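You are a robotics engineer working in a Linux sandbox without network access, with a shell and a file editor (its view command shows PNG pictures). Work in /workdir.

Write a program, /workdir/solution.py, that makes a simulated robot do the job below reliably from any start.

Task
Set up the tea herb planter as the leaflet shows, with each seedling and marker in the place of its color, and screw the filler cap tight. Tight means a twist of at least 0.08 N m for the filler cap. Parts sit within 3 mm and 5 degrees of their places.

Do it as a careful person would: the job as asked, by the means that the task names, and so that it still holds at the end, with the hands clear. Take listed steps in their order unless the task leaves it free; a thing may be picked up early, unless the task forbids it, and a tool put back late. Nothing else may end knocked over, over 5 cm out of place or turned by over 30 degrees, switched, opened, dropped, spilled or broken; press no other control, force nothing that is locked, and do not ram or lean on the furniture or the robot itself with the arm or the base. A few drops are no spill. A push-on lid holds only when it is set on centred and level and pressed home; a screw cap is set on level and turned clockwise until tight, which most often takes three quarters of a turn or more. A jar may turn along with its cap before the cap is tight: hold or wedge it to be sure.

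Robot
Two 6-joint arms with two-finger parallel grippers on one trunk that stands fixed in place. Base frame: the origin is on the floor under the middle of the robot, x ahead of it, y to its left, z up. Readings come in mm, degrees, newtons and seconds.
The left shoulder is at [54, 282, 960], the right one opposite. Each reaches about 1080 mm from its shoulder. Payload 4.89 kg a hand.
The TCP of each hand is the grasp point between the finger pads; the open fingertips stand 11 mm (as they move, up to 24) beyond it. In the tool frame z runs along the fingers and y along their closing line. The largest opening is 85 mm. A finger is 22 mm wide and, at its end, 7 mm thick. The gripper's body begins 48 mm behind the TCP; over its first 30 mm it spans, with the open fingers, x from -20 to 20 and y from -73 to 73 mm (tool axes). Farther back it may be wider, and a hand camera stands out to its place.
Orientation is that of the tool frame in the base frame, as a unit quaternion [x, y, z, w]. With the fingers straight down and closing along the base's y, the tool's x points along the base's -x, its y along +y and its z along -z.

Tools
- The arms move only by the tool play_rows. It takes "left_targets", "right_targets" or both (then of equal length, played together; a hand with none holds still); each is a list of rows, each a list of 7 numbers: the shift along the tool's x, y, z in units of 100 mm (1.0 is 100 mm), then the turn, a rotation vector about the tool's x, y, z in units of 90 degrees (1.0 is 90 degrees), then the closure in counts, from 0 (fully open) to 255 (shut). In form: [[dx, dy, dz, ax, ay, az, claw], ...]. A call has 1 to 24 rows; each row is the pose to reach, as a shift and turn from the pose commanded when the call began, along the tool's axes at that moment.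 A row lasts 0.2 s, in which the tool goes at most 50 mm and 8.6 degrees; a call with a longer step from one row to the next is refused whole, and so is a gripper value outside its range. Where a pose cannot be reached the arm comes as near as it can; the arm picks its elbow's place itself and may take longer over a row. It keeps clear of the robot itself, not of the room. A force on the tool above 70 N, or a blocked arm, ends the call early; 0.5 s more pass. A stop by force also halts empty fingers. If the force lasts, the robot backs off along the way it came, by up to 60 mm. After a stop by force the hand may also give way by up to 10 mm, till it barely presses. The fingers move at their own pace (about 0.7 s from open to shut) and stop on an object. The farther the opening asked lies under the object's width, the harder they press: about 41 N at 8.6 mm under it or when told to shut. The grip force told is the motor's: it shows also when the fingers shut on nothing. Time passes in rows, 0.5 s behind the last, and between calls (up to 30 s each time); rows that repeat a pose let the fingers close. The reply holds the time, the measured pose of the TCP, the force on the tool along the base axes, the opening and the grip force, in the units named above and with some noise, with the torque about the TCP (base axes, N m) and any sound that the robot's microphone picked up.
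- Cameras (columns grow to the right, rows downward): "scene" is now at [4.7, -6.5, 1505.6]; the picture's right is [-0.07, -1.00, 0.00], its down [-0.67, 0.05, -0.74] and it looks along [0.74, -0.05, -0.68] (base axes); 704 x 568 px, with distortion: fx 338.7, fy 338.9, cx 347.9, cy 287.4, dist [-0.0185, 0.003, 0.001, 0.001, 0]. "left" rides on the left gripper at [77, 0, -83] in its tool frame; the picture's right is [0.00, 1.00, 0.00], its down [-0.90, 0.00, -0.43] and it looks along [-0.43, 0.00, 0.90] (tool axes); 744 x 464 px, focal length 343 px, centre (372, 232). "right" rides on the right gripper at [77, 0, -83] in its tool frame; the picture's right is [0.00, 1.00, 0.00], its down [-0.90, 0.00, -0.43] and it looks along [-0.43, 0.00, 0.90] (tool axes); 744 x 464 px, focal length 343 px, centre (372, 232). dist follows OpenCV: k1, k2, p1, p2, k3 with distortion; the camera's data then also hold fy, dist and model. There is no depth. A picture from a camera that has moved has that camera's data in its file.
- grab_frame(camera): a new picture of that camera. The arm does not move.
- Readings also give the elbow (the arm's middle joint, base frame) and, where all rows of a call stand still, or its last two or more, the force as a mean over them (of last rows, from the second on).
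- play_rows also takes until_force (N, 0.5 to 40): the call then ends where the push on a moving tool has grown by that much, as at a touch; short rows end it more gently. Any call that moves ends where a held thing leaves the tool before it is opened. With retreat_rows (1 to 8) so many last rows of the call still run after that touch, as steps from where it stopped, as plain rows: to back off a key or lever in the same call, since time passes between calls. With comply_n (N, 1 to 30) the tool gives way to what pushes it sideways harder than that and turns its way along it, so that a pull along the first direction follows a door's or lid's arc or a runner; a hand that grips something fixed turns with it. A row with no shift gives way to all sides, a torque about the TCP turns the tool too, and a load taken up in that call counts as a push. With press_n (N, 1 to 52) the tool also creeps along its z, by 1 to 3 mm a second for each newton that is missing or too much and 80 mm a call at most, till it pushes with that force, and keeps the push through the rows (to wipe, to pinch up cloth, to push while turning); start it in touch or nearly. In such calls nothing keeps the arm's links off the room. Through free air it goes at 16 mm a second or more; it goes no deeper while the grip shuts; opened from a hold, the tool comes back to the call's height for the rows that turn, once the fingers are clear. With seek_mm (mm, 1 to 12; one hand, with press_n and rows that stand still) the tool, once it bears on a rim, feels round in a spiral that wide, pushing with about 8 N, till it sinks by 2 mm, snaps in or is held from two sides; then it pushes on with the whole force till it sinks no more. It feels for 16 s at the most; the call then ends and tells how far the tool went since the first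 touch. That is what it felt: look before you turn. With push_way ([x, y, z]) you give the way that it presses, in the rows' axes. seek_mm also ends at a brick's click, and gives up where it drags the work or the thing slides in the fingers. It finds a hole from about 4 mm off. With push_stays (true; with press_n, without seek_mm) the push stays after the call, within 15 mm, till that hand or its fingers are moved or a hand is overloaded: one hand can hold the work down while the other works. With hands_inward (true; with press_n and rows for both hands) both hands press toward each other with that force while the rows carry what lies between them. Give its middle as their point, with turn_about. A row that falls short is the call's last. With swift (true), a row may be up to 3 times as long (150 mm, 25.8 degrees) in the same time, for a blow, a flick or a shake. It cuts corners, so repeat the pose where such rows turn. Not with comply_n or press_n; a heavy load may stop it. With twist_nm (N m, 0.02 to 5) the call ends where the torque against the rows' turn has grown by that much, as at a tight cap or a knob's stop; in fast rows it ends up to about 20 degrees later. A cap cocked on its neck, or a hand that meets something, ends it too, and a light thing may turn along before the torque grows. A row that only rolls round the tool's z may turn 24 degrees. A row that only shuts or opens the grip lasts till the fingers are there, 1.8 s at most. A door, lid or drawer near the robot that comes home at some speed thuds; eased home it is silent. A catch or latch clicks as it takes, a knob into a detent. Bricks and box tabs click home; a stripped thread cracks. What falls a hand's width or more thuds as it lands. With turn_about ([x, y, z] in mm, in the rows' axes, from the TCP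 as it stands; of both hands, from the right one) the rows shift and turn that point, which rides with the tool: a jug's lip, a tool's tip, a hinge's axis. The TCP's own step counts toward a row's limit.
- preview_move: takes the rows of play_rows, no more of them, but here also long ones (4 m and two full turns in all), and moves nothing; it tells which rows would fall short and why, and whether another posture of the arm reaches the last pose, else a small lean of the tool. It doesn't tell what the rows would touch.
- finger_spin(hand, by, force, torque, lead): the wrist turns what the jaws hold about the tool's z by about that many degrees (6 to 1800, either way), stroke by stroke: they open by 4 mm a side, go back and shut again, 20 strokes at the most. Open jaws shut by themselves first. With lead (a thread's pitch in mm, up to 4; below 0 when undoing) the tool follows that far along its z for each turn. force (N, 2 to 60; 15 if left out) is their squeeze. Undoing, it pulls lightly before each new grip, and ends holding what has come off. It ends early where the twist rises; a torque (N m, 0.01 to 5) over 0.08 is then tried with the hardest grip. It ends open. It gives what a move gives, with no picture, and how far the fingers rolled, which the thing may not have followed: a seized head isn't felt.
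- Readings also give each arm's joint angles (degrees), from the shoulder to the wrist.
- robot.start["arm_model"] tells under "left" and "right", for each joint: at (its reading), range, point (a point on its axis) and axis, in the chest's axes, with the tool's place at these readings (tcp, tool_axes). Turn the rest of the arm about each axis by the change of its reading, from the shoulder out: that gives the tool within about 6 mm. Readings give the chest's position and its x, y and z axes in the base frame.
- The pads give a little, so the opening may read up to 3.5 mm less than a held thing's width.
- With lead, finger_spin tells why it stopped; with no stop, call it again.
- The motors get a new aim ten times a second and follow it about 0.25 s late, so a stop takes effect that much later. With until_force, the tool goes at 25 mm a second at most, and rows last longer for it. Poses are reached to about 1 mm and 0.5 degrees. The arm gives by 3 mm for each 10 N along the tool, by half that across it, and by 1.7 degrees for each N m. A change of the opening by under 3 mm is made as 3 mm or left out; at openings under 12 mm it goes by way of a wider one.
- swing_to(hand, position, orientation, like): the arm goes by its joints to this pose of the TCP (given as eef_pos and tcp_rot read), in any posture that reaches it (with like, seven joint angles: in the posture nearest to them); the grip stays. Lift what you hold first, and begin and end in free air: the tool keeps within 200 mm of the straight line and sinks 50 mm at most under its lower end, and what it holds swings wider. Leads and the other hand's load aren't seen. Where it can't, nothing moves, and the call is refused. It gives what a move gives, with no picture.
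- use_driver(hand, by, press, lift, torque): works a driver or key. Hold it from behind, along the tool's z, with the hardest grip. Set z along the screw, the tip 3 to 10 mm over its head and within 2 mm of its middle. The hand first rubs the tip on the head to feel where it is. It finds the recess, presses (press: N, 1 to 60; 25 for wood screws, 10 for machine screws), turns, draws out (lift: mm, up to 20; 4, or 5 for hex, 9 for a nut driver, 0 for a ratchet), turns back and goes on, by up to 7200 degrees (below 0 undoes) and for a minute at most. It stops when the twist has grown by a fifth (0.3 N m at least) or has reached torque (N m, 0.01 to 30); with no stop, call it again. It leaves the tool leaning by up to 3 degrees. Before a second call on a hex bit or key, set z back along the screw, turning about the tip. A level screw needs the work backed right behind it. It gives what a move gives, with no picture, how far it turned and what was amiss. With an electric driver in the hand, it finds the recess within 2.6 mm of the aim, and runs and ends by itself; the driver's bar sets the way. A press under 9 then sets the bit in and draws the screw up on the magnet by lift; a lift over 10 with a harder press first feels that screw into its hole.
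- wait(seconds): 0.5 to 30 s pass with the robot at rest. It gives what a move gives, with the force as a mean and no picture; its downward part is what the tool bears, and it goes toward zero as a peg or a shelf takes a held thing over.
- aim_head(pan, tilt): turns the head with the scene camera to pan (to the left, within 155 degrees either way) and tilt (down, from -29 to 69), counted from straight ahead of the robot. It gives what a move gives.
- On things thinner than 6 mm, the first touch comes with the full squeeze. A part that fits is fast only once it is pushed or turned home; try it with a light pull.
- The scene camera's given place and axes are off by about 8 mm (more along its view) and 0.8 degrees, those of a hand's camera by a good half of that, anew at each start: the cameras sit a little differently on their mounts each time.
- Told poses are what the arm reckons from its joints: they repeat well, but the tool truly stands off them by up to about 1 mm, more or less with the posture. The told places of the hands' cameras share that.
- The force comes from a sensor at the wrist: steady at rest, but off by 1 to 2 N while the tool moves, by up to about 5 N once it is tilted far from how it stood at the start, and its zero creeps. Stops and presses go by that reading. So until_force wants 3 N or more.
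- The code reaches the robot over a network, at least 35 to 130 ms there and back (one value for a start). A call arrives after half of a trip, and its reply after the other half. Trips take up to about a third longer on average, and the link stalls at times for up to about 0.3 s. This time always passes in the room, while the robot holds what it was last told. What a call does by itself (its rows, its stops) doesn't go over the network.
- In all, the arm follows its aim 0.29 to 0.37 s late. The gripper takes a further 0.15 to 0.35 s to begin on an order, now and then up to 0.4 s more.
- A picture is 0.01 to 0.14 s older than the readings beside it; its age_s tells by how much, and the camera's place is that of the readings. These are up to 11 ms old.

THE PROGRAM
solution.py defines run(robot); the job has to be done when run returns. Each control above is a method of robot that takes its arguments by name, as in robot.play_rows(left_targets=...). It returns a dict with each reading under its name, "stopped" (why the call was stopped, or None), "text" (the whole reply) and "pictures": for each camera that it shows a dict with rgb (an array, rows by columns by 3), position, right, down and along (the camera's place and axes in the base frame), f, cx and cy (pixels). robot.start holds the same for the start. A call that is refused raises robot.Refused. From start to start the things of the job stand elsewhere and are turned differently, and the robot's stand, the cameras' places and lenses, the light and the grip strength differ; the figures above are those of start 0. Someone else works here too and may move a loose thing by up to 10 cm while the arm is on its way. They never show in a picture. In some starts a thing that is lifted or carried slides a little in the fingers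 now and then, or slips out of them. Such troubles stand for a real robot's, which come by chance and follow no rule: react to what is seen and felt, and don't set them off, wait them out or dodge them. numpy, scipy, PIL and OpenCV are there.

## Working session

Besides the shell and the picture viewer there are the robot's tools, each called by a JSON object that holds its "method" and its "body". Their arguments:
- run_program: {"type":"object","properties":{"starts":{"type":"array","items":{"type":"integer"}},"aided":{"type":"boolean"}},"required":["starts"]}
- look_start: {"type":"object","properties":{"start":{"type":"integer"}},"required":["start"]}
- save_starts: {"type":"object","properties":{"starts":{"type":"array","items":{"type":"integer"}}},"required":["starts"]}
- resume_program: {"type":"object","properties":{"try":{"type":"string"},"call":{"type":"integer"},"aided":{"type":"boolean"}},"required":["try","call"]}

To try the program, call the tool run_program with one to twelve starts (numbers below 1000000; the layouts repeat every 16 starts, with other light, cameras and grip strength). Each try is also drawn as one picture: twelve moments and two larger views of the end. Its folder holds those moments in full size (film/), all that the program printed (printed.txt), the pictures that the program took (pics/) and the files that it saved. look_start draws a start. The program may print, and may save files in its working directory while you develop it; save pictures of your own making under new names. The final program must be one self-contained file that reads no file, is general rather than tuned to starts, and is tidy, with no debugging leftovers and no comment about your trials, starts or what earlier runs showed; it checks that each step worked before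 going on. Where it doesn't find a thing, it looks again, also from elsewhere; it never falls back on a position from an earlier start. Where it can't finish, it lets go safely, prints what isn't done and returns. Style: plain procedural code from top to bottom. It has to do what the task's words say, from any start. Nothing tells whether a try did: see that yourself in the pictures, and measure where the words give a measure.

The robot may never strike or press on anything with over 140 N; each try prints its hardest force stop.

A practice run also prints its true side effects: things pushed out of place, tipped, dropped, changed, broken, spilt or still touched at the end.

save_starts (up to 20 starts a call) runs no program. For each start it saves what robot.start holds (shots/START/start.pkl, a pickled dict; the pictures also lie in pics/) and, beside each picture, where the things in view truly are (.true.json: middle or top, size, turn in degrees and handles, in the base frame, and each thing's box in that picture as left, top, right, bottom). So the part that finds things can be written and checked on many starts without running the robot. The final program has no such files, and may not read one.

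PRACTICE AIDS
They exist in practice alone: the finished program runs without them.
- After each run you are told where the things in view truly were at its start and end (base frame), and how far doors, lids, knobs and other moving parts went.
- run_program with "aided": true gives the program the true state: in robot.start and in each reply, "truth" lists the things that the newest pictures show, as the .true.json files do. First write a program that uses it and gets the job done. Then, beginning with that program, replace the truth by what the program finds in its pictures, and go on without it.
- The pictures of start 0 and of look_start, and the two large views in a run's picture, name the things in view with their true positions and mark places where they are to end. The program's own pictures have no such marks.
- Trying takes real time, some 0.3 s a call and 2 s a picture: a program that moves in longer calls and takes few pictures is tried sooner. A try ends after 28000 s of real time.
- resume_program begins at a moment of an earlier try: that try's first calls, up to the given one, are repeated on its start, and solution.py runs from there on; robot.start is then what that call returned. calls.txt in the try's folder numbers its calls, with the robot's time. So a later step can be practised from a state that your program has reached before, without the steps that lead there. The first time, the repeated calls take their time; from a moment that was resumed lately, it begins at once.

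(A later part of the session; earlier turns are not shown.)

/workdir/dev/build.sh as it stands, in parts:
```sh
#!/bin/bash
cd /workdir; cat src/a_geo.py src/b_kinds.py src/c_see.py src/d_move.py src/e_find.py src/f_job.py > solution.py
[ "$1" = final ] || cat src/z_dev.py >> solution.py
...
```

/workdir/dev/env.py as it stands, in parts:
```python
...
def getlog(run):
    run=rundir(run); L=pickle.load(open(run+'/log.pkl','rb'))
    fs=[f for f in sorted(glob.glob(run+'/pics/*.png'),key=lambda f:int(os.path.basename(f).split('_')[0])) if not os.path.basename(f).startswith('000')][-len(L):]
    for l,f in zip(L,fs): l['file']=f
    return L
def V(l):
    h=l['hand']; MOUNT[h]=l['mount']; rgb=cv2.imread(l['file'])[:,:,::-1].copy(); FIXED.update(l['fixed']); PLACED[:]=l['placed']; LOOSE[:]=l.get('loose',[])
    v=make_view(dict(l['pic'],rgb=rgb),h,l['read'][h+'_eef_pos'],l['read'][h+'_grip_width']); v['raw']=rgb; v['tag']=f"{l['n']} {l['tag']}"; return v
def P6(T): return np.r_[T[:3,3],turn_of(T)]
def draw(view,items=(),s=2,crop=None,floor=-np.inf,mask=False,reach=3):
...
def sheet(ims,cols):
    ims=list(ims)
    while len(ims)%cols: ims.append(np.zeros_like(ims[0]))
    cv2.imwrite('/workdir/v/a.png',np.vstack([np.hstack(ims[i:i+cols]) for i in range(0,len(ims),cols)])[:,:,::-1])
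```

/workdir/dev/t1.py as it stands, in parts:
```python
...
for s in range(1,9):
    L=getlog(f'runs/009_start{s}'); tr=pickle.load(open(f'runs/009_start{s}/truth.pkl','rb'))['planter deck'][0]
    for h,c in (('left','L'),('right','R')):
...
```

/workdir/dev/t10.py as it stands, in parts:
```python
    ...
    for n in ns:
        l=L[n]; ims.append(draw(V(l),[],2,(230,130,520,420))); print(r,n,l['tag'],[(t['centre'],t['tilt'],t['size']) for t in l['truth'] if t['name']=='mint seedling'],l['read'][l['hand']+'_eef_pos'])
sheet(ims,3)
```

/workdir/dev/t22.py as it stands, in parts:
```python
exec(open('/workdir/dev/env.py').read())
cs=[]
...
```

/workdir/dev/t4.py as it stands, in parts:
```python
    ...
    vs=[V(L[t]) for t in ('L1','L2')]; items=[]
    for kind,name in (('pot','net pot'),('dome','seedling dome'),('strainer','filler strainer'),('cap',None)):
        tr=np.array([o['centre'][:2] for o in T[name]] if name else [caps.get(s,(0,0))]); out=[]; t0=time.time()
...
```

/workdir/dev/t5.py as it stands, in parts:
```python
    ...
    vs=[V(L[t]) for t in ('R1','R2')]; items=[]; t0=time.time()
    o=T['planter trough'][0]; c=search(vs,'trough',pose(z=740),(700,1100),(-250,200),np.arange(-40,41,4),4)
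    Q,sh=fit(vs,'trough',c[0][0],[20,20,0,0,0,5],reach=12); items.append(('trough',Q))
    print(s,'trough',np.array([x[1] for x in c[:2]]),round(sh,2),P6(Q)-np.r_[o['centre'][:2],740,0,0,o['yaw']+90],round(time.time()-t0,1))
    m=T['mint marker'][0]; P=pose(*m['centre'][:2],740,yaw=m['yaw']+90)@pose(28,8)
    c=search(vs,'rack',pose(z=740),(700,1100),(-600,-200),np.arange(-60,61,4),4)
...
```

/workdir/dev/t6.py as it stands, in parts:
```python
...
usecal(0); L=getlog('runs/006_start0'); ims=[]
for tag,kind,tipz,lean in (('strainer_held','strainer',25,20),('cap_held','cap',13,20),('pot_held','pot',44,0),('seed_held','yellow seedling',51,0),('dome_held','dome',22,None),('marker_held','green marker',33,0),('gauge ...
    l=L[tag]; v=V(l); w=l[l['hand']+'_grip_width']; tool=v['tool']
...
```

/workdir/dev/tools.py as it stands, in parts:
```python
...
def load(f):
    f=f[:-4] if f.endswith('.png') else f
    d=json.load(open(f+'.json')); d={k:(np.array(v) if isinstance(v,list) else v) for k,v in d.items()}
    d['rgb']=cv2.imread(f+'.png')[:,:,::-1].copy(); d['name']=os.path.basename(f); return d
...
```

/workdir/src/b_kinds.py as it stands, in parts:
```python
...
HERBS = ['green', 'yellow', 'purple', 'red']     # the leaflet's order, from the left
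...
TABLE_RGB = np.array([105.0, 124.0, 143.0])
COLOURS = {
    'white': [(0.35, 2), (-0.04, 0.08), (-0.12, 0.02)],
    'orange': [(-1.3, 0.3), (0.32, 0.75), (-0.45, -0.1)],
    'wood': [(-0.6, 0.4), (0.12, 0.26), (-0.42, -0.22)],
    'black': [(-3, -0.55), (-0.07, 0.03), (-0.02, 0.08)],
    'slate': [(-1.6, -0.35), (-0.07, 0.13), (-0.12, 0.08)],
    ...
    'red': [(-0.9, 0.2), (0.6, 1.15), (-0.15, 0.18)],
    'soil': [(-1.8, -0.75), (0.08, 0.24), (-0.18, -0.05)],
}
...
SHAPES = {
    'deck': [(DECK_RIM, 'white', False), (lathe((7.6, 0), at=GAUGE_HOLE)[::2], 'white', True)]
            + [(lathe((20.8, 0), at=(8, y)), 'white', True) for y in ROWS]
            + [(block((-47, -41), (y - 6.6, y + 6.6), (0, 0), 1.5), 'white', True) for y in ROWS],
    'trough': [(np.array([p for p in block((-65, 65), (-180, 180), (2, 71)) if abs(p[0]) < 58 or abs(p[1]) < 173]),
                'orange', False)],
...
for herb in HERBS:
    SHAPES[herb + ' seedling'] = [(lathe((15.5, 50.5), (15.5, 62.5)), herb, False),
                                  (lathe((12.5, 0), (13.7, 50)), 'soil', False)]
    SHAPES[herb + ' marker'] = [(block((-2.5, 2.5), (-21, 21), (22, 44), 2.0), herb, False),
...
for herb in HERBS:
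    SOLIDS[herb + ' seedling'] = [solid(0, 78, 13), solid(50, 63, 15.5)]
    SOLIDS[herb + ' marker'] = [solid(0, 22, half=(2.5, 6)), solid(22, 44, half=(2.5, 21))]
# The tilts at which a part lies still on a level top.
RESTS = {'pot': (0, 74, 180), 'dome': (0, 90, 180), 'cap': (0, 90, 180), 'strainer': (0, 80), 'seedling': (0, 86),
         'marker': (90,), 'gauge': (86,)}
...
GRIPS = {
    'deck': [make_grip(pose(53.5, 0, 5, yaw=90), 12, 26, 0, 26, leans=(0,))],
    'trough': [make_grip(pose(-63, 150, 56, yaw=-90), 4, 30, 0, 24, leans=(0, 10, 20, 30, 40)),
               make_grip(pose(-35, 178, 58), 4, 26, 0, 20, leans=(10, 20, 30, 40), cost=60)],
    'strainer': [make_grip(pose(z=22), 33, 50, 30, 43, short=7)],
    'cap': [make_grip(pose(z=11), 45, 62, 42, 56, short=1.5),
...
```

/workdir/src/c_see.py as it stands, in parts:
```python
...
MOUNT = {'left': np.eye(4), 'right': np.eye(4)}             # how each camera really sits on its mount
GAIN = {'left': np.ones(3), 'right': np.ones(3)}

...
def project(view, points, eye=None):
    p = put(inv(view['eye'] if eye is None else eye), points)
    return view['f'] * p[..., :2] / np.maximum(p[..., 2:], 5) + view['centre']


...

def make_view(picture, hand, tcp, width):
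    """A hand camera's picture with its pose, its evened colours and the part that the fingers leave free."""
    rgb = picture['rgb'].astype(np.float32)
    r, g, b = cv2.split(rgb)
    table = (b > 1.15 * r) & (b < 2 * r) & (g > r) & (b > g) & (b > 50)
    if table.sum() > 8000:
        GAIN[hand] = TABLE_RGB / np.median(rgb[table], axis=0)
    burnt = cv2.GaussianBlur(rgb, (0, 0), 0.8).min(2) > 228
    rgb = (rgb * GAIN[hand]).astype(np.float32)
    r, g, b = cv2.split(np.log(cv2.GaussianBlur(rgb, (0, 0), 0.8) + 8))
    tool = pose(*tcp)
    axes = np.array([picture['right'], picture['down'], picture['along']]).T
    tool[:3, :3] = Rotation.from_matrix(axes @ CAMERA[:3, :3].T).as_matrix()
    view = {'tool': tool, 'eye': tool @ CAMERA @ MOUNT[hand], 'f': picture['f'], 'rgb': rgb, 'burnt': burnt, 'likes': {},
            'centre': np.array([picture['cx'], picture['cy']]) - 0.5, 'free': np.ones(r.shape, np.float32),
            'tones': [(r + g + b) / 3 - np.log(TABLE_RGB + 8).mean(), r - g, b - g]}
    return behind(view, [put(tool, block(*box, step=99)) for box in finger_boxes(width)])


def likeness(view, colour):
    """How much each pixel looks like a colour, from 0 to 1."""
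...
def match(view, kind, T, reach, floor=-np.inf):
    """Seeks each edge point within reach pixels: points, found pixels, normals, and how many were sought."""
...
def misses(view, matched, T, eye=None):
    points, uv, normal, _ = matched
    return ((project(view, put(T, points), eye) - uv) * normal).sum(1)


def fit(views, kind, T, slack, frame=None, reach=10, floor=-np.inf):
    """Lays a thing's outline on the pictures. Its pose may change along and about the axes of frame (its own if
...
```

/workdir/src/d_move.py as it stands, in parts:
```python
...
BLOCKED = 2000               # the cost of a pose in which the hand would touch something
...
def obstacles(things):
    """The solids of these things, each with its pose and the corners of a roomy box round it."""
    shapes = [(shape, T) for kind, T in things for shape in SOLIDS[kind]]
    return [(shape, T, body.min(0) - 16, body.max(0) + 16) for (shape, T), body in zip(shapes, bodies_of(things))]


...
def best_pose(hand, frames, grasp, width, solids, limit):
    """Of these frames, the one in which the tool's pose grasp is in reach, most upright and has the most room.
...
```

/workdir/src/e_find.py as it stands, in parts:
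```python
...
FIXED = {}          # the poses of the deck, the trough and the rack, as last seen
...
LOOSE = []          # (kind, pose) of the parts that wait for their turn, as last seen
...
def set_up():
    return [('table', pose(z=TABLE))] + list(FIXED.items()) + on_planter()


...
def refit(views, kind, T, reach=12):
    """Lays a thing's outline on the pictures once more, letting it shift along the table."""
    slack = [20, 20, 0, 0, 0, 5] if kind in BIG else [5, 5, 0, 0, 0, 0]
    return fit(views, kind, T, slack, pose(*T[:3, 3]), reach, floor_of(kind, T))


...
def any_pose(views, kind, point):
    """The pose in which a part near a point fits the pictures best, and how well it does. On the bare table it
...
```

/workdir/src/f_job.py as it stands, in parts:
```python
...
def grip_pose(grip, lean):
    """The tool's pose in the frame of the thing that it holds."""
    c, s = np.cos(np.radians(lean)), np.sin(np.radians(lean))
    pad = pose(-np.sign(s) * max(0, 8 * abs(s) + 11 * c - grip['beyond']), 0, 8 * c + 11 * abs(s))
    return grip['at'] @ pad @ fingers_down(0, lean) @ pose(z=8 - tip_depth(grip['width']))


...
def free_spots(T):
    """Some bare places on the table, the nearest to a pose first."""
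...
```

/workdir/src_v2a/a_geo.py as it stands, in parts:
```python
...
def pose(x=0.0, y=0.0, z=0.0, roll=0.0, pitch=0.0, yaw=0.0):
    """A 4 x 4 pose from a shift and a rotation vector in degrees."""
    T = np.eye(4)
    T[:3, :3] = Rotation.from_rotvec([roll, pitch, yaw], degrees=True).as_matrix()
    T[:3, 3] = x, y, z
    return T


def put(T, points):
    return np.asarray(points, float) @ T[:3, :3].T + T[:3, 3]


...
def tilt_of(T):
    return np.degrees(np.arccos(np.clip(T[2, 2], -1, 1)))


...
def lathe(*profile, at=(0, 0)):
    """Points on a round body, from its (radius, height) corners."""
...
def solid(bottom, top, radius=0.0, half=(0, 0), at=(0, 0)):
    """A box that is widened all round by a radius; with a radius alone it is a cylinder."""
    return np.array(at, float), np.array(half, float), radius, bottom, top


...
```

```bash
cd /workdir; python3 - <<'EOF'
exec(open('/workdir/dev/env.py').read())
L=getlog('033_start19'); ims=[]
for l in L[7:9]:
    v=V(l); print(l['tag'],GAIN['right']); ims.append(draw(v,(),0.8)); ims.append(draw(dict(v,raw=np.repeat((likeness(v,'wood')*255).astype(np.uint8)[...,None],3,2)),(),0.8))
    t=[t for t in L[7]['truth'] if 'rack' in t['name'] or 'tray' in t['name']]
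    uv=project(v,[[830,-390,763],[850,-440,763],[780,-340,763]]).astype(int)
    print([[round(float(c[y,x]),2) for c in v['tones']] for x,y in uv if 0<=x<744 and 0<=y<464])
sheet(ims,2)
EOF
```

```text
locate_big:rack [1. 1. 1.]
[[-0.13, 0.32, -0.42], [-0.1, 0.33, -0.41], [-0.21, 0.25, -0.26]]
locate_big:rack [1. 1. 1.]
[[-0.03, 0.32, -0.42], [0.01, 0.32, -0.41], [-0.37, 0.16, -0.1]]
```

View /workdir/v/a.png

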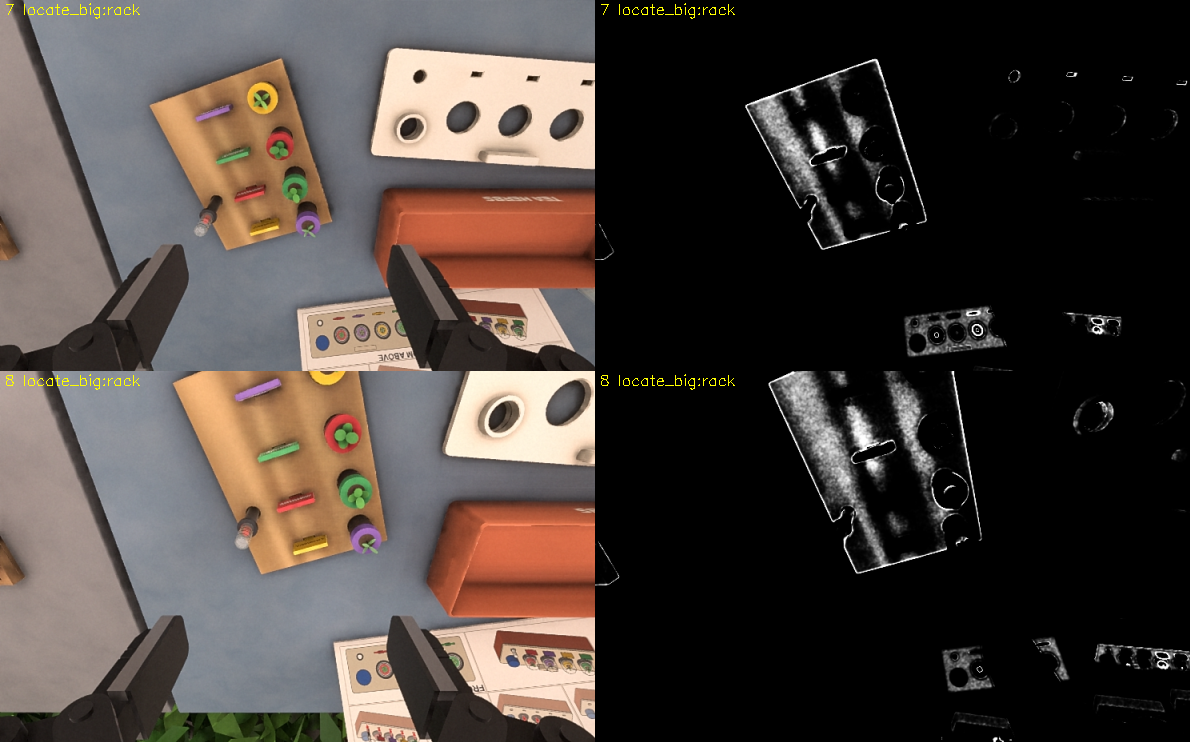

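{"method": "save_starts", "body": {"starts": [100,101,102,103,104,105,106,107,108,109,110,111,112,113,114,115,116,117,118,119]}}

```text
shots/100: start.pkl, pics/000_scene.true.json, pics/000_right.true.json, pics/000_left.true.json
shots/101: start.pkl, pics/000_scene.true.json, pics/000_right.true.json, pics/000_left.true.json
shots/102: start.pkl, pics/000_scene.true.json, pics/000_right.true.json, pics/000_left.true.json
shots/103: start.pkl, pics/000_scene.true.json, pics/000_right.true.json, pics/000_left.true.json
shots/104: start.pkl, pics/000_scene.true.json, pics/000_right.true.json, pics/000_left.true.json
shots/105: start.pkl, pics/000_scene.true.json, pics/000_right.true.json, pics/000_left.true.json
shots/106: start.pkl, pics/000_scene.true.json, pics/000_right.true.json, pics/000_left.true.json
shots/107: start.pkl, pics/000_scene.true.json, pics/000_right.true.json, pics/000_left.true.json
shots/108: start.pkl, pics/000_scene.true.json, pics/000_right.true.json, pics/000_left.true.json
shots/109: start.pkl, pics/000_scene.true.json, pics/000_right.true.json, pics/000_left.true.json
shots/110: start.pkl, pics/000_scene.true.json, pics/000_right.true.json, pics/000_left.true.json
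shots/111: start.pkl, pics/000_scene.true.json, pics/000_right.true.json, pics/000_left.true.json
shots/112: start.pkl, pics/000_scene.true.json, pics/000_right.true.json, pics/000_left.true.json
shots/113: start.pkl, pics/000_scene.true.json, pics/000_right.true.json, pics/000_left.true.json
shots/114: start.pkl, pics/000_scene.true.json, pics/000_right.true.json, pics/000_left.true.json
shots/115: start.pkl, pics/000_scene.true.json, pics/000_right.true.json, pics/000_left.true.json
shots/116: start.pkl, pics/000_scene.true.json, pics/000_right.true.json, pics/000_left.true.json
shots/117: start.pkl, pics/000_scene.true.json, pics/000_right.true.json, pics/000_left.true.json
shots/118: start.pkl, pics/000_scene.true.json, pics/000_right.true.json, pics/000_left.true.json
shots/119: start.pkl, pics/000_scene.true.json, pics/000_right.true.json, pics/000_left.true.json
```

{"method": "save_starts", "body": {"starts": [120,121,122,123,124,125,126,127,128,129,130,131,132,133,134,135,136,137,138,139]}}

```text
shots/120: start.pkl, pics/000_scene.true.json, pics/000_right.true.json, pics/000_left.true.json
shots/121: start.pkl, pics/000_scene.true.json, pics/000_right.true.json, pics/000_left.true.json
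shots/122: start.pkl, pics/000_scene.true.json, pics/000_right.true.json, pics/000_left.true.json
shots/123: start.pkl, pics/000_scene.true.json, pics/000_right.true.json, pics/000_left.true.json
shots/124: start.pkl, pics/000_scene.true.json, pics/000_right.true.json, pics/000_left.true.json
shots/125: start.pkl, pics/000_scene.true.json, pics/000_right.true.json, pics/000_left.true.json
shots/126: start.pkl, pics/000_scene.true.json, pics/000_right.true.json, pics/000_left.true.json
shots/127: start.pkl, pics/000_scene.true.json, pics/000_right.true.json, pics/000_left.true.json
shots/128: start.pkl, pics/000_scene.true.json, pics/000_right.true.json, pics/000_left.true.json
shots/129: start.pkl, pics/000_scene.true.json, pics/000_right.true.json, pics/000_left.true.json
shots/130: start.pkl, pics/000_scene.true.json, pics/000_right.true.json, pics/000_left.true.json
shots/131: start.pkl, pics/000_scene.true.json, pics/000_right.true.json, pics/000_left.true.json
shots/132: start.pkl, pics/000_scene.true.json, pics/000_right.true.json, pics/000_left.true.json
shots/133: start.pkl, pics/000_scene.true.json, pics/000_right.true.json, pics/000_left.true.json
shots/134: start.pkl, pics/000_scene.true.json, pics/000_right.true.json, pics/000_left.true.json
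shots/135: start.pkl, pics/000_scene.true.json, pics/000_right.true.json, pics/000_left.true.json
shots/136: start.pkl, pics/000_scene.true.json, pics/000_right.true.json, pics/000_left.true.json
shots/137: start.pkl, pics/000_scene.true.json, pics/000_right.true.json, pics/000_left.true.json
shots/138: start.pkl, pics/000_scene.true.json, pics/000_right.true.json, pics/000_left.true.json
shots/139: start.pkl, pics/000_scene.true.json, pics/000_right.true.json, pics/000_left.true.json
```

```bash
cd /workdir; ls shots | tr '\n' ' '; python3 - <<'EOF'
exec(open('/workdir/dev/env.py').read())
ims=[]
for n in range(100,140):
    s=pickle.load(open(f'shots/{n}/start.pkl','rb'))
    ims.append(cv2.resize(s['pictures']['right']['rgb'],None,fx=.26,fy=.26,interpolation=cv2.INTER_AREA))
sheet(ims,8)
import json; print([t['name'] for t in json.load(open('shots/100/pics/000_scene.true.json'))] if isinstance(json.load(open('shots/100/pics/000_scene.true.json')),list) else json.load(open('shots/100/pics/000_scene.true.json')).keys())
EOF
```

```text
0 1 10 100 101 102 103 104 105 106 107 108 109 11 110 111 112 113 114 115 116 117 118 119 12 120 121 122 123 124 125 126 127 128 129 13 130 131 132 133 134 135 136 137 138 139 14 15 2 3 4 5 6 7 8 9 dict_keys(['time_s', 'things'])
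```

View /workdir/v/a.png

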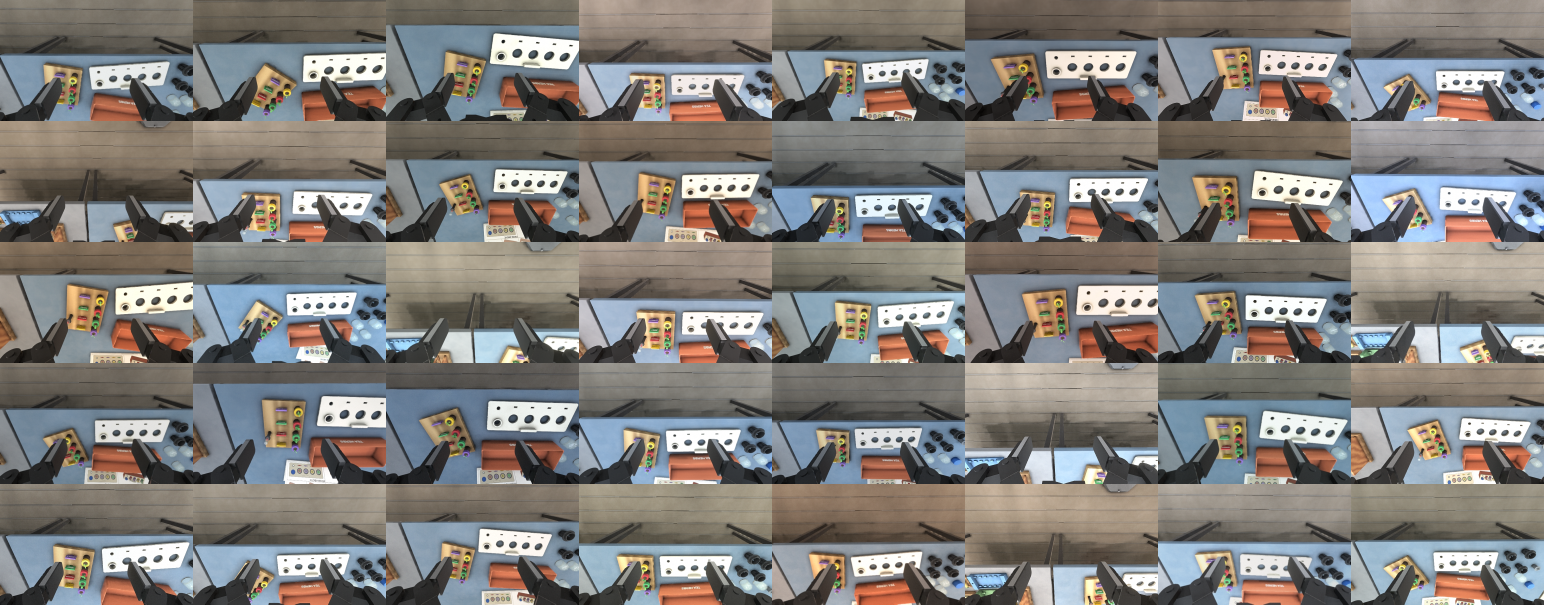

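```bash
cd /workdir; python3 - <<'EOF'
p='src/c_see.py'; s=open(p).read()
s=s.replace("GAIN = {'left': np.ones(3), 'right': np.ones(3)}","GAIN = {}                                                   # what evens out each camera's colours")
s=s.replace('''def make_view(picture, hand, tcp, width):''','''def even_out(rgb, hand):
    """The picture with its colours scaled so that the table has its own. The table is the bluest large area."""
    if hand not in GAIN:
        blueness = (rgb[..., 2] + 8) / (rgb[..., 0] + 8)
        GAIN[hand] = TABLE_RGB / np.median(rgb[blueness > np.quantile(blueness, 0.8)], axis=0)
    for _ in range(2):
        r, g, b = cv2.split(np.log((rgb * GAIN[hand] + 8) / (TABLE_RGB + 8)))
        table = (abs(r - g) < 0.07) & (abs(b - g) < 0.07) & (abs(g) < 0.6)
        if table.sum() > 8000:
            GAIN[hand] = TABLE_RGB / np.median(rgb[table], axis=0)
    return (rgb * GAIN[hand]).astype(np.float32)


def make_view(picture, hand, tcp, width):''')
a=s.index("    r, g, b = cv2.split(rgb)\n    table = (b >"); b=s.index("    r, g, b = cv2.split(np.log(cv2.GaussianBlur")
s=s[:a]+"""    burnt = cv2.GaussianBlur(rgb, (0, 0), 0.8).min(2) > 228
    rgb = even_out(rgb, hand)
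"""+s[b:]
open(p,'w').write(s)
p='dev/env.py'; s=open(p).read()
s=s.replace("    for l,f in zip(L,fs): l['file']=f\n","    for l,f in zip(L,fs): l['file']=f; l['first']=[k for k in L if k['hand']==l['hand']][0]\n")
s=s.replace("    h=l['hand']; MOUNT","    h=l['hand']\n    if GAIN.get(h+'run')!=l['first']['file']: GAIN.pop(h,0); GAIN[h+'run']=l['first']['file']; even_out(cv2.imread(l['first']['file'])[:,:,::-1].astype(np.float32),h)\n    MOUNT")
open(p,'w').write(s)
EOF
cat > dev/t24.py <<'EOF'
exec(open('/workdir/dev/env.py').read())
import json
K={'net pot':('pot',26),'seedling dome':('dome',23),'mint seedling':('green seedling',39),'chamomile seedling':('yellow seedling',39),'lavender seedling':('purple seedling',39),'hibiscus seedling':('red seedling',39),'planter deck':('deck',2),'planter trough':('trough',36),'filler strainer':('strainer',20),'mint marker':('green marker',22)}
T={}
for n in list(range(100,140))+list(range(16)):
    s=pickle.load(open(f'shots/{n}/start.pkl','rb')); things=json.load(open(f'shots/{n}/pics/000_scene.true.json'))['things']
    for h in ('left','right'):
        GAIN.clear(); MOUNT[h]=np.eye(4)
        if s[h+'_eef_pos'][0]<560: continue
        v=make_view(s['pictures'][h],h,s[h+'_eef_pos'],85)
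        def tone(P,name,r=1):
            for x,y in project(v,np.array(P,float)).round().astype(int):
                if 5<x<738 and 5<y<458 and v['free'][y-5:y+6,x-5:x+6].min()>0 and not v['burnt'][y,x]:
                    T.setdefault(name,[]).append([np.median(c[y-r:y+r+1,x-r:x+r+1]) for c in v['tones']]+[n])
        for t in things:
            c=np.array(t['centre']); U=pose(*c,yaw=t['yaw']+90)
            if t['name']=='planter deck': tone(put(U,[[-20,100,-2],[-20,-100,-2],[-20,35,-2],[-20,-35,-2]]),'white')
            if t['name']=='planter trough': tone(put(U,[[0,100,-32],[0,-100,-32],[0,0,-32]]),'orange')
            if t['name']=='seedling dome': tone([c+[0,0,5]],'clear')
            if t['name']=='net pot': tone([c+[0,0,10]],'black',3)
            if t['name']=='mint marker': tone(put(U,[[28,-40,-4],[-28,-50,-4],[-84,-50,-4],[-28,0,-4]]),'wood',2)
        tone([[680,-560,740],[700,480,740],[675,100,740]],'table',3)
for k,a in T.items():
    a=np.array(a); print(k,len(a),COLOURS.get(k)); print('   ',*[np.round(np.percentile(a[:,i],[1,5,50,95,99]),2).tolist() for i in range(3)])
EOF
python3 dev/t24.py
```

```text
orange 94 [(-1.3, 0.3), (0.32, 0.75), (-0.45, -0.1)]
    [-0.32, -0.3, -0.19, -0.03, -0.0] [0.45, 0.47, 0.52, 0.55, 0.57] [-0.36, -0.31, -0.29, -0.26, -0.26]
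black 196 [(-3, -0.55), (-0.07, 0.03), (-0.02, 0.08)]
    [-2.12, -1.99, -1.38, -0.87, -0.74] [-0.12, -0.11, -0.05, -0.0, 0.01] [-0.06, 0.01, 0.06, 0.11, 0.13]
wood 98 [(-0.6, 0.4), (0.12, 0.26), (-0.42, -0.22)]
    [-0.59, -0.2, 0.21, 0.29, 0.3] [-0.03, 0.04, 0.15, 0.18, 0.19] [-0.32, -0.31, -0.27, -0.22, -0.04]
table 148 None
    [-0.51, -0.29, 0.02, 0.1, 0.14] [-0.17, -0.17, -0.15, -0.12, -0.09] [0.03, 0.11, 0.13, 0.15, 0.15]
clear 170 [(0.08, 0.5), (-0.12, -0.05), (0.01, 0.07)]
    [0.1, 0.16, 0.28, 0.4, 0.44] [-0.11, -0.11, -0.08, -0.06, -0.02] [-0.07, 0.01, 0.03, 0.06, 0.07]
white 30 [(0.35, 2), (-0.04, 0.08), (-0.12, 0.02)]
    [0.38, 0.43, 0.53, 0.62, 0.63] [-0.04, -0.03, -0.0, 0.05, 0.05] [-0.03, -0.03, 0.0, 0.03, 0.05]
```

```bash
cd /workdir; python3 - <<'EOF'
p='src/b_kinds.py'; s=open(p).read()
s=s.replace("'white': [(0.35, 2), (-0.04, 0.08), (-0.12, 0.02)]","'white': [(0.35, 2), (-0.05, 0.07), (-0.09, 0.04)]")
s=s.replace("'wood': [(-0.6, 0.4), (0.12, 0.26), (-0.42, -0.22)]","'wood': [(-0.6, 0.4), (0.11, 0.24), (-0.38, -0.2)]")
s=s.replace("'black': [(-3, -0.55), (-0.07, 0.03), (-0.02, 0.08)]","'black': [(-3, -0.6), (-0.09, 0.03), (-0.02, 0.1)]")
open(p,'w').write(s)
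EOF
cat > dev/t25.py <<'EOF'
# regression of take/sits shares and surveys on logs
exec(open('/workdir/dev/env.py').read())
out={}
for r in sum([sorted(glob.glob('runs/'+a+'*')) for a in sys.argv[1:]],[]):
    L=getlog(r)
    for l in L:
        tag,_,kind=l['tag'].partition(':')
        if tag=='take' or tag=='place':
            T=l['plan']['start'] if tag=='take' else l['goal']; U,s=refit([V(l)],kind,T,8 if tag=='take' else 6)
            out.setdefault((tag,kind.split()[-1]),[]).append((round(s,2),round(norm((U-T)[:3,3]),1),r[5:],l['n']))
for k,a in sorted(out.items()): a.sort(); print(k,len(a),'median',a[len(a)//2][0],'maxmove',max(x[1] for x in a),a[:2])
EOF
python3 dev/t25.py 028 & 
python3 - <<'EOF'
exec(open('/workdir/dev/env.py').read())
L=getlog('033_start24'); ims=[]
for k,c in (('green seedling',[924,-235,755]),('yellow seedling',[735,-319,784]),('red seedling',[742,-100,834])):
    hs=[l for l in L if l['tag']=='hunt:'+k]
    i=min(range(0,len(hs),3),key=lambda i:norm(np.mean([h['read'][h['hand']+'_eef_pos'][:2] for h in hs[i:i+3]],0)-c[:2])); print(k,hs[i]['n'],len(hs))
    for l in hs[i:i+3]:
        v=V(l); uv=project(v,np.array([c],float))[0]; im=cv2.getRectSubPix(v['raw'],(150,150),tuple(map(float,uv))); ims.append(cv2.resize(im,None,fx=1.6,fy=1.6))
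    like=np.dstack([likeness(v,k.split()[0]),likeness(v,'soil'),likeness(v,'soil')])*255; ims.append(cv2.resize(cv2.getRectSubPix(like.astype(np.uint8),(150,150),tuple(map(float,uv))),None,fx=1.6,fy=1.6))
sheet(ims,4)
EOF
wait
```

```text
green seedling 97 39
yellow seedling 137 27
red seedling 223 39
('place', 'cap') 8 median 0.97 maxmove 2.9 [(np.float64(0.89), np.float64(1.8), '028_start10', 32), (np.float64(0.92), np.float64(2.5), '028_start11', 32)]
('place', 'dome') 29 median 0.76 maxmove 6.9 [(np.float64(0.4), np.float64(3.9), '028_start10', 91), (np.float64(0.47), np.float64(6.9), '028_start0', 79)]
('place', 'gauge') 7 median 1.0 maxmove 1.3 [(np.float64(0.97), np.float64(1.0), '028_start2', 119), (np.float64(1.0), np.float64(0.9), '028_start10', 218)]
('place', 'marker') 28 median 0.93 maxmove 1.0 [(np.float64(0.7), np.float64(0.5), '028_start15', 114), (np.float64(0.77), np.float64(1.0), '028_start12', 114)]
('place', 'pot') 32 median 1.0 maxmove 1.4 [(np.float64(0.91), np.float64(1.4), '028_start2', 39), (np.float64(0.98), np.float64(0.2), '028_start15', 44)]
('place', 'seedling') 32 median 0.89 maxmove 1.8 [(np.float64(0.72), np.float64(0.1), '028_start10', 74), (np.float64(0.74), np.float64(0.8), '028_start12', 74)]
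('place', 'strainer') 8 median 0.98 maxmove 1.1 [(np.float64(0.91), np.float64(0.9), '028_start0', 27), (np.float64(0.93), np.float64(0.9), '028_start15', 27)]
('take', 'cap') 8 median 0.98 maxmove 0.5 [(np.float64(0.95), np.float64(0.4), '028_start10', 30), (np.float64(0.96), np.float64(0.2), '028_start14', 30)]
('take', 'deck') 8 median 0.99 maxmove 0.9 [(np.float64(0.97), np.float64(0.3), '028_start10', 18), (np.float64(0.98), np.float64(0.8), '028_start14', 18)]
('take', 'dome') 30 median 0.88 maxmove 2.8 [(np.float64(0.08), np.float64(1.9), '028_start10', 82), (np.float64(0.76), np.float64(0.6), '028_start10', 77)]
('take', 'gauge') 9 median 0.89 maxmove 1.6 [(np.float64(0.43), np.float64(1.6), '028_start10', 173), (np.float64(0.86), np.float64(0.3), '028_start11', 124)]
('take', 'marker') 28 median 0.96 maxmove 1.4 [(np.float64(0.91), np.float64(0.7), '028_start2', 112), (np.float64(0.93), np.float64(0.8), '028_start7', 112)]
('take', 'pot') 34 median 0.96 maxmove 15.6 [(np.float64(0.04), np.float64(15.6), '028_start11', 42), (np.float64(0.06), np.float64(2.9), '028_start14', 37)]
('take', 'seedling') 32 median 0.86 maxmove 1.2 [(np.float64(0.74), np.float64(0.5), '028_start12', 72), (np.float64(0.76), np.float64(0.5), '028_start2', 72)]
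('take', 'strainer') 8 median 0.86 maxmove 1.4 [(np.float64(0.77), np.float64(0.5), '028_start14', 25), (np.float64(0.83), np.float64(1.4), '028_start2', 25)]
('take', 'trough') 8 median 0.99 maxmove 1.6 [(np.float64(0.87), np.float64(1.4), '028_start14', 19), (np.float64(0.9), np.float64(0.9), '028_start11', 19)]
```

View /workdir/v/a.png

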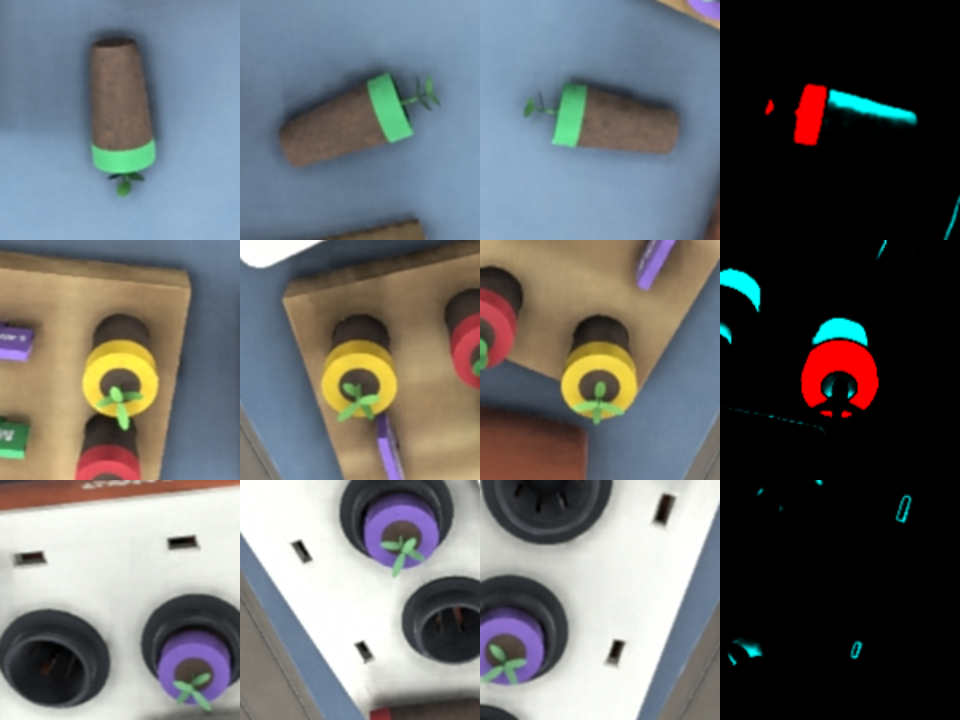

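```bash
cd /workdir; python3 - <<'EOF'
exec(open('/workdir/dev/env.py').read())
L=getlog('033_start24')
vs=[V(l) for l in L[97:100]]
for v in vs:
    x,y=project(v,np.array([[924,-235,755.]]))[0].astype(int); print([np.round(np.percentile(c[y-4:y+5,x-4:x+5],[5,50,95]),2).tolist() for c in v['tones']])
COLOURS['soil']=[(-1.8,-0.1),(0.06,0.26),(-0.2,-0.03)]
T,s=any_pose(vs,'green seedling',np.array([924,-235,755.])); print(P6(T),s)
for r0,r1,z1 in ((12.5,13.7,50),(9.5,13.7,50),(10,14,50),(9.5,14.5,50),(9,14,50),(10.5,14.5,50)):
    SHAPES['green seedling'][1]=(lathe((r0,0),(r1,z1)),'soil',False)
    U,s=fit(vs,'green seedling',T,[5,5,5,10,10,0],reach=5); print(r0,r1,round(s,2),U[:3,3],round(tilt_of(U),1),np.sqrt(np.mean(np.concatenate([misses(v,match(v,'green seedling',U,3),U) for v in vs])**2)).round(2))
ims=[]
for r,c in (('033_start22',[828,112,755]),('033_start24',[731,171,760])):
    L=getlog(r); hs=[l for l in L if l['tag']=='hunt:strainer']
    i=min(range(0,len(hs),3),key=lambda i:norm(np.mean([h['read'][h['hand']+'_eef_pos'][:2] for h in hs[i:i+3]],0)-c[:2])); print(hs[i]['n'],len(hs),[(t['centre'],t['tilt']) for t in hs[i]['truth'] if 'strainer' in t['name']])
    for l in hs[i:i+3]:
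        v=V(l); uv=project(v,np.array([c],float))[0]; im=cv2.getRectSubPix(v['raw'],(120,120),tuple(map(float,uv))); ims.append(cv2.resize(im,None,fx=2,fy=2))
    like=np.dstack([likeness(v,'grey'),likeness(v,'slate'),likeness(v,'slate')])*255; ims.append(cv2.resize(cv2.getRectSubPix(like.astype(np.uint8),(120,120),tuple(map(float,uv))),None,fx=2,fy=2))
sheet(ims,4)
EOF
```

```text
[[-0.47, -0.44, -0.42], [0.16, 0.17, 0.18], [-0.14, -0.12, -0.12]]
[[-0.52, -0.5, -0.46], [0.18, 0.19, 0.2], [-0.15, -0.13, -0.11]]
[[-0.54, -0.48, -0.42], [0.16, 0.18, 0.19], [-0.15, -0.14, -0.12]]
[ 883.8 -238.2  752.5   -3.8   85.9    4. ] 0.6223090588608159
12.5 13.7 0.64 [ 884.  -238.2  751.7] 85.1 1.38
9.5 13.7 0.64 [ 883.5 -238.   754.1] 87.9 1.44
10 14 0.72 [ 883.6 -238.   753.6] 87.3 1.27
9.5 14.5 0.76 [ 883.5 -238.   753.7] 87.6 1.2
9 14 0.67 [ 883.6 -237.9  753.8] 87.6 1.44
10.5 14.5 0.85 [ 883.6 -238.2  753. ] 86.6 1.05
27 51 [([865.0, 162.0, 755.0], 80)]
30 30 [([798.0, -24.0, 759.0], 80)]
```

View /workdir/v/a.png

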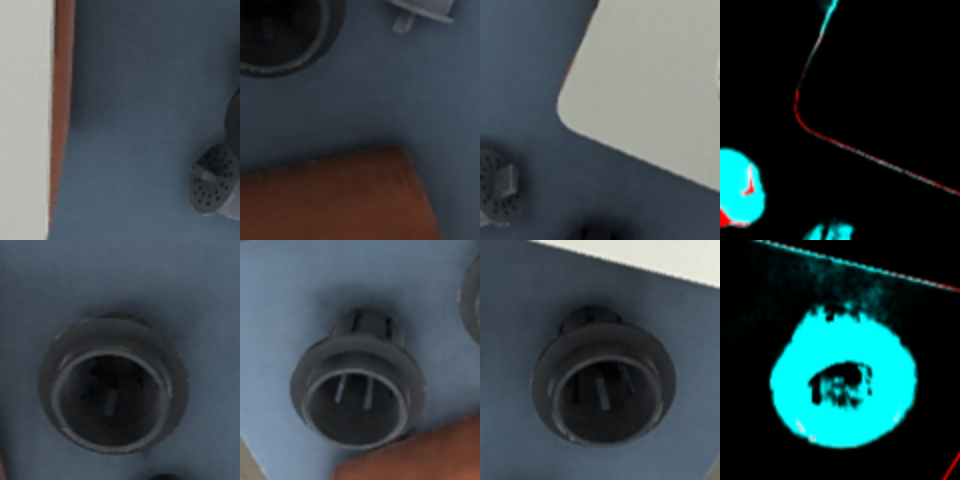

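```bash
cd /workdir; python3 - <<'EOF'
exec(open('/workdir/dev/env.py').read())
COLOURS['soil']=[(-1.8,-0.3),(0.08,0.24),(-0.18,-0.05)]
L=getlog('033_start24'); vs=[V(l) for l in L[97:100]]
T=pose(883.6,-238.2,753,0,0,4)@pose(pitch=86.6)
L2=getlog('028_start7'); tk=[(V(l),l['plan']['start'],l['tag'][5:],dict(FIXED)) for l in L2 if l['tag'].startswith('take') and 'seedling' in l['tag']]
for r0,r1,z0,z1,rc in ((10.5,14.5,50.5,62.5,15.5),(11,14.5,50.5,62.5,15.5),(11,15,50.5,62.5,15.5),(11,15,52,62,15.5),(11,14.5,52,62,15.3),(11.5,14.5,52,62,15.5),(11,14.5,53,63,15.5),(11,14.5,52,61,15.5)):
    for h in HERBS: SHAPES[h+' seedling']=[(lathe((rc,z0),(rc,z1)),h,False),(lathe((r0,0),(r1,z0)),'soil',False)]
    U,s=fit(vs,'green seedling',T,[5,5,5,10,10,0],reach=5); o=[]
    for v,S,k,F in tk:
        FIXED.update(F); o.append(refit([v],k,S,8)[1])
    print(r0,r1,z0,z1,rc,round(s,2),U[:3,3],round(tilt_of(U),1),np.sqrt(np.mean(np.concatenate([misses(v,match(v,'green seedling',U,3),U) for v in vs])**2)).round(2),np.array(o)*100)
EOF
grep -v "look.*hunt\|colour_spots\|any_pose" runs/033_start17/trace.txt | awk '$1>1500 && $1<1830' | cut -c1-170 | head -30;  grep -v "look.*hunt\|colour_spots\|any_pose" runs/033_start24/trace.txt | awk '$1>3530 && $1<3640' | cut -c1-170
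```

```text
10.5 14.5 50.5 62.5 15.5 0.84 [ 883.6 -238.2  753. ] 86.7 1.04 [85.9 75.6 67.1 62. ]
11 14.5 50.5 62.5 15.5 0.85 [ 883.8 -238.1  752.5] 86.2 1.03 [86.1 82.3 80.5 76.9]
11 15 50.5 62.5 15.5 0.87 [ 883.8 -238.2  752.2] 85.9 0.96 [85.  82.5 84.1 75.6]
11 15 52 62 15.5 0.77 [ 883.3 -238.2  750.8] 83.9 1.09 [87.7 84.  88.6 76.8]
11 14.5 52 62 15.3 0.77 [ 883.3 -238.1  751.3] 84.3 1.15 [91.2 88.8 89.2 78.8]
11.5 14.5 52 62 15.5 0.76 [ 883.4 -238.1  750.8] 83.7 1.15 [88.9 86.4 91.6 78.8]
11 14.5 53 63 15.5 0.75 [ 882.3 -238.2  751.2] 84.4 1.37 [86.2 85.  87.7 77.5]
11 14.5 52 61 15.5 0.78 [ 883.8 -238.1  750.7] 83.4 1.1 [90.9 89.6 91.1 78.9]
1534.7 NOTE found purple seedling [ 862 -201  740    0    0]
1534.7 plan_move right purple seedling at [ 862 -201  740    0    0] w30 [-0. 10.] -> [775 -57 784   0 161] [ 1. 10.]
1548.9 set_fingers right 48 -> 48.0 gf 0.0
1554.4 look 203 right take:purple seedling w 48.3 gf 0.0
1554.4 refit take purple seedling share 0.40 moved [-0.3  0.   0. ]
1554.4 NOTE not taken purple seedling
1630.7 NOTE found purple seedling [ 862 -201  740    0    0]
1630.7 plan_move right purple seedling at [ 862 -201  740    0    0] w30 [-0. 10.] -> [775 -57 784   0 161] [ 1. 10.]
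1636.4 set_fingers right 48 -> 48.3 gf 0.0
1641.8 look 213 right take:purple seedling w 48.3 gf 0.0
1641.8 refit take purple seedling share 0.40 moved [-0.3 -0.2  0. ]
1641.8 NOTE not taken purple seedling
1736.7 NOTE found purple seedling [ 862 -200  740    0    0]
1736.7 plan_move right purple seedling at [ 862 -200  740    0    0] w30 [ 0. 10.] -> [775 -57 784   0 161] [ 1. 10.]
1741.6 set_fingers right 48 -> 48.3 gf 0.2
1747.0 look 226 right take:purple seedling w 48.3 gf 0.1
1747.0 refit take purple seedling share 0.37 moved [-0.2 -0.5  0. ]
1747.0 NOTE not taken purple seedling
1791.8 NOTE found purple seedling [ 862 -200  740    0    0]
1791.8 plan_move right purple seedling at [ 862 -200  740    0    0] w30 [ 0. 10.] -> [775 -57 784   0 161] [ 1. 10.]
1807.0 set_fingers right 48 -> 48.3 gf 0.0
1812.5 look 233 right take:purple seedling w 48.3 gf 0.1
1812.5 refit take purple seedling share 0.39 moved [-0.1 -0.3  0. ]
1812.5 NOTE not taken purple seedling
3540.9 NOTE found red marker [ 770 -238  821    0    0]
3540.9 plan_move right red marker at [ 770 -238  821    0    0] w42 [0.9 0. ] -> [ 728 -142  798    0   96] [5.6 0. ]
3546.3 set_fingers right 54 -> 54.0 gf 0.0
3550.6 look 443 right take:red marker w 54.0 gf 0.0
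3550.6 refit take red marker share 0.97 moved [0. 0. 0.]
3557.8 play right ['until_force'] z 870.7 of 871.2 F [0.4, -0.2, -1.1] 
3559.6 set_fingers right 39 -> 42.1 gf 18.1
3559.6 take red marker [   0.2   -0.1   50.1    0.4 -180.    -0.2]
3562.6 look 444 right bring:red marker w 42.1 gf 18.2
3562.6 fit deck share 0.98 moved [ 0.3  0.  -0.3  0.   0.  -0.2]
3562.6 locate_deck True [765.6 -68.1 819.7   0.    0.    5.5]
3572.8 play right ['until_force'] z 867.9 of 863.5 F [-0.5, -0.1, -0.4] stopped in row 22 (right hand): the force on the tool change
3580.3 play right ['until_force'] z 897.2 of 863.5 F [0.6, -0.5, -1.8] stopped in row 8 (right hand): the force on the tool changed
3587.7 play right ['until_force'] z 870.7 of 863.5 F [0.0, -0.7, -1.2] stopped in row 22 (right hand): the force on the tool change
3598.2 play right ['until_force'] z 868.5 of 863.3 F [0.0, -0.8, -0.8] stopped in row 22 (right hand): the force on the tool change
3605.4 play right ['until_force'] z 899.5 of 863.3 F [0.1, -0.6, -1.5] stopped in row 6 (right hand): the force on the tool changed
3614.4 play right ['until_force'] z 877.3 of 863.6 F [0.2, -0.2, -1.0] stopped in row 18 (right hand): the force on the tool change
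3624.7 play right ['until_force'] z 871.1 of 863.3 F [0.0, -0.6, -1.1] stopped in row 21 (right hand): the force on the tool change
3624.7 NOTE stuck
3627.7 look 445 right bring:red marker w 42.1 gf 18.6
3637.4 play right ['until_force'] z 870.7 of 870.8 F [0.4, 0.0, -1.4] 
3639.0 set_fingers right 49 -> 49.3 gf 0.1
```

```bash
cd /workdir; python3 - <<'EOF'
p='src/b_kinds.py'; s=open(p).read()
s=s.replace("'soil': [(-1.8, -0.75),","'soil': [(-1.8, -0.3),")
s=s.replace("[(lathe((15.5, 50.5), (15.5, 62.5)), herb, False),","[(lathe((15.4, 51), (15.4, 62.3)), herb, False),")
s=s.replace("(lathe((12.5, 0), (13.7, 50)), 'soil', False)]","(lathe((11, 0), (14.8, 51)), 'soil', False)]")
s=s.replace("solid(50, 63, 15.5)]","solid(35, 63, 15.5)]").replace("'seedling': (0, 86)","'seedling': (0, 85)")
open(p,'w').write(s)
EOF
cat > dev/t26.py <<'EOF'
# planner diagnosis: t26.py run clock kind
exec(open('/workdir/dev/env.py').read())
def P5(T): return np.r_[T[:3, 3], tilt_of(T), np.degrees(np.arctan2(T[1, 2], T[0, 2]))].round().astype(int)
def diagnose(run,clock,kind,p):
    L=getlog(run); l=[l for l in L if l['read']['clock']<=clock+1][-1]; V(l)
    T=pose(*p[:3],yaw=p[4])@pose(pitch=p[3]); name=kind.split()[-1]
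    print('==',kind,p,'loose',[(k[:1]+k.split()[-1][0],*U[:2,3].round().astype(int).tolist()) for k,U in LOOSE if norm(U[:2,3]-p[:2])<130],'deck',FIXED['deck'][:2,3])
    solids=obstacles(set_up()+LOOSE)
    turns=[pose(yaw=y) for y in ([0] if name=='marker' else range(-180,180,15))]
    for hand in ('left','right'):
        o=[]
        for i,g in enumerate(GRIPS[name]):
            for lean in g['leans']:
                c,f=best_pose(hand,[T@t for t in turns],grip_pose(g,lean),g['wide'],solids,9999)
                if f is not None: o.append(f"{i}:{lean}"+('x' if c>=BLOCKED else ''))
        print(hand,*o)
    return T
if __name__=='__main__':
    diagnose('033_start17',5139,'green marker',[760,-338,770,92,-47])
    diagnose('033_start22',4026,'yellow marker',[919,-228,742,90,-66])
    diagnose('033_start22',1580,'green seedling',[850,-229,752,86,-111])
    diagnose('033_start24',426,'cap',[874,50,767,180,12])
    diagnose('033_start24',4554,'gauge',[816,-391,770,86,160])
    diagnose('033_start22',763,'cap',[883,-236,763,90,-30])
    print([P5(s)[:2].tolist() for s in free_spots(pose(883,-236))])
EOF
python3 dev/t26.py
```

```text
== green marker [760, -338, 770, 92, -47] loose [('ys', 790, -343), ('rs', 845, -348), ('pm', 784, -405)] deck [759.9 -62.2]
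left
right 2:45x 2:60x 2:75x 2:90x 3:-45x 3:-60x 3:-68x 3:-75x 3:-90x 4:90x 4:75x 5:-90x 5:-75x
== yellow marker [919, -228, 742, 90, -66] loose [] deck [ 744.7 -105.9]
left
right 4:90 5:-90
== green seedling [850, -229, 752, 86, -111] loose [('ys', 813, -338), ('rs', 867, -352)] deck [764.9 -86.7]
left
right 0:30x 0:-30x 0:45x 0:-45x 0:60x 0:-60x 0:-68x 0:75x 0:-75x 0:90x 0:-90x
== cap [874, 50, 767, 180, 12] loose [] deck [765.  -67.8]
left 0:-90x 1:10 1:20x 1:-20 1:30x 1:-30x 1:45x 1:-45x 1:60x 1:-60x 1:-68x 1:75x 1:-75x 1:90x
right 0:-90x 1:20x 1:-20 1:30x 1:-30x 1:45x 1:-45x 1:60x 1:-60x 1:-68x 1:75x 1:-75x 1:90x
== gauge [816, -391, 770, 86, 160] loose [('gs', 846, -331), ('ys', 735, -319), ('rs', 790, -325), ('gg', 835, -447)] deck [767.  -67.5]
left 0:20x 0:-20x 0:30x 0:-30x 0:45x 0:-45x 0:60x 0:-60x 1:45x 1:60x 1:-45x 1:-60x
right 0:0x 0:10x 0:20x 0:-20x 0:30x 0:-30x 0:45x 0:-45x 0:60x 0:-60x 0:-68x 0:75x 0:-75x 0:90x 0:-90x 1:45x 1:60x 1:75x 1:90x 1:-45x 1:-60x 1:-75x 1:-90x
== cap [883, -236, 763, 90, -30] loose [('ys', 813, -338), ('rs', 867, -352)] deck [764.7 -86.6]
left 1:20x 1:-20x 1:30x 1:-30x 1:45x 1:-45x
right 0:75x 0:-75x 0:90 0:-90 1:0x 1:10x 1:20x 1:-20x 1:30x 1:-30x 1:45x 1:-45x 1:60x 1:-60x 1:-68x 1:75 1:-75 1:90 1:-90
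[[880, -240], [920, -180], [900, -100], [900, -20], [920, 60], [880, 360], [800, 360], [740, 400]]
```

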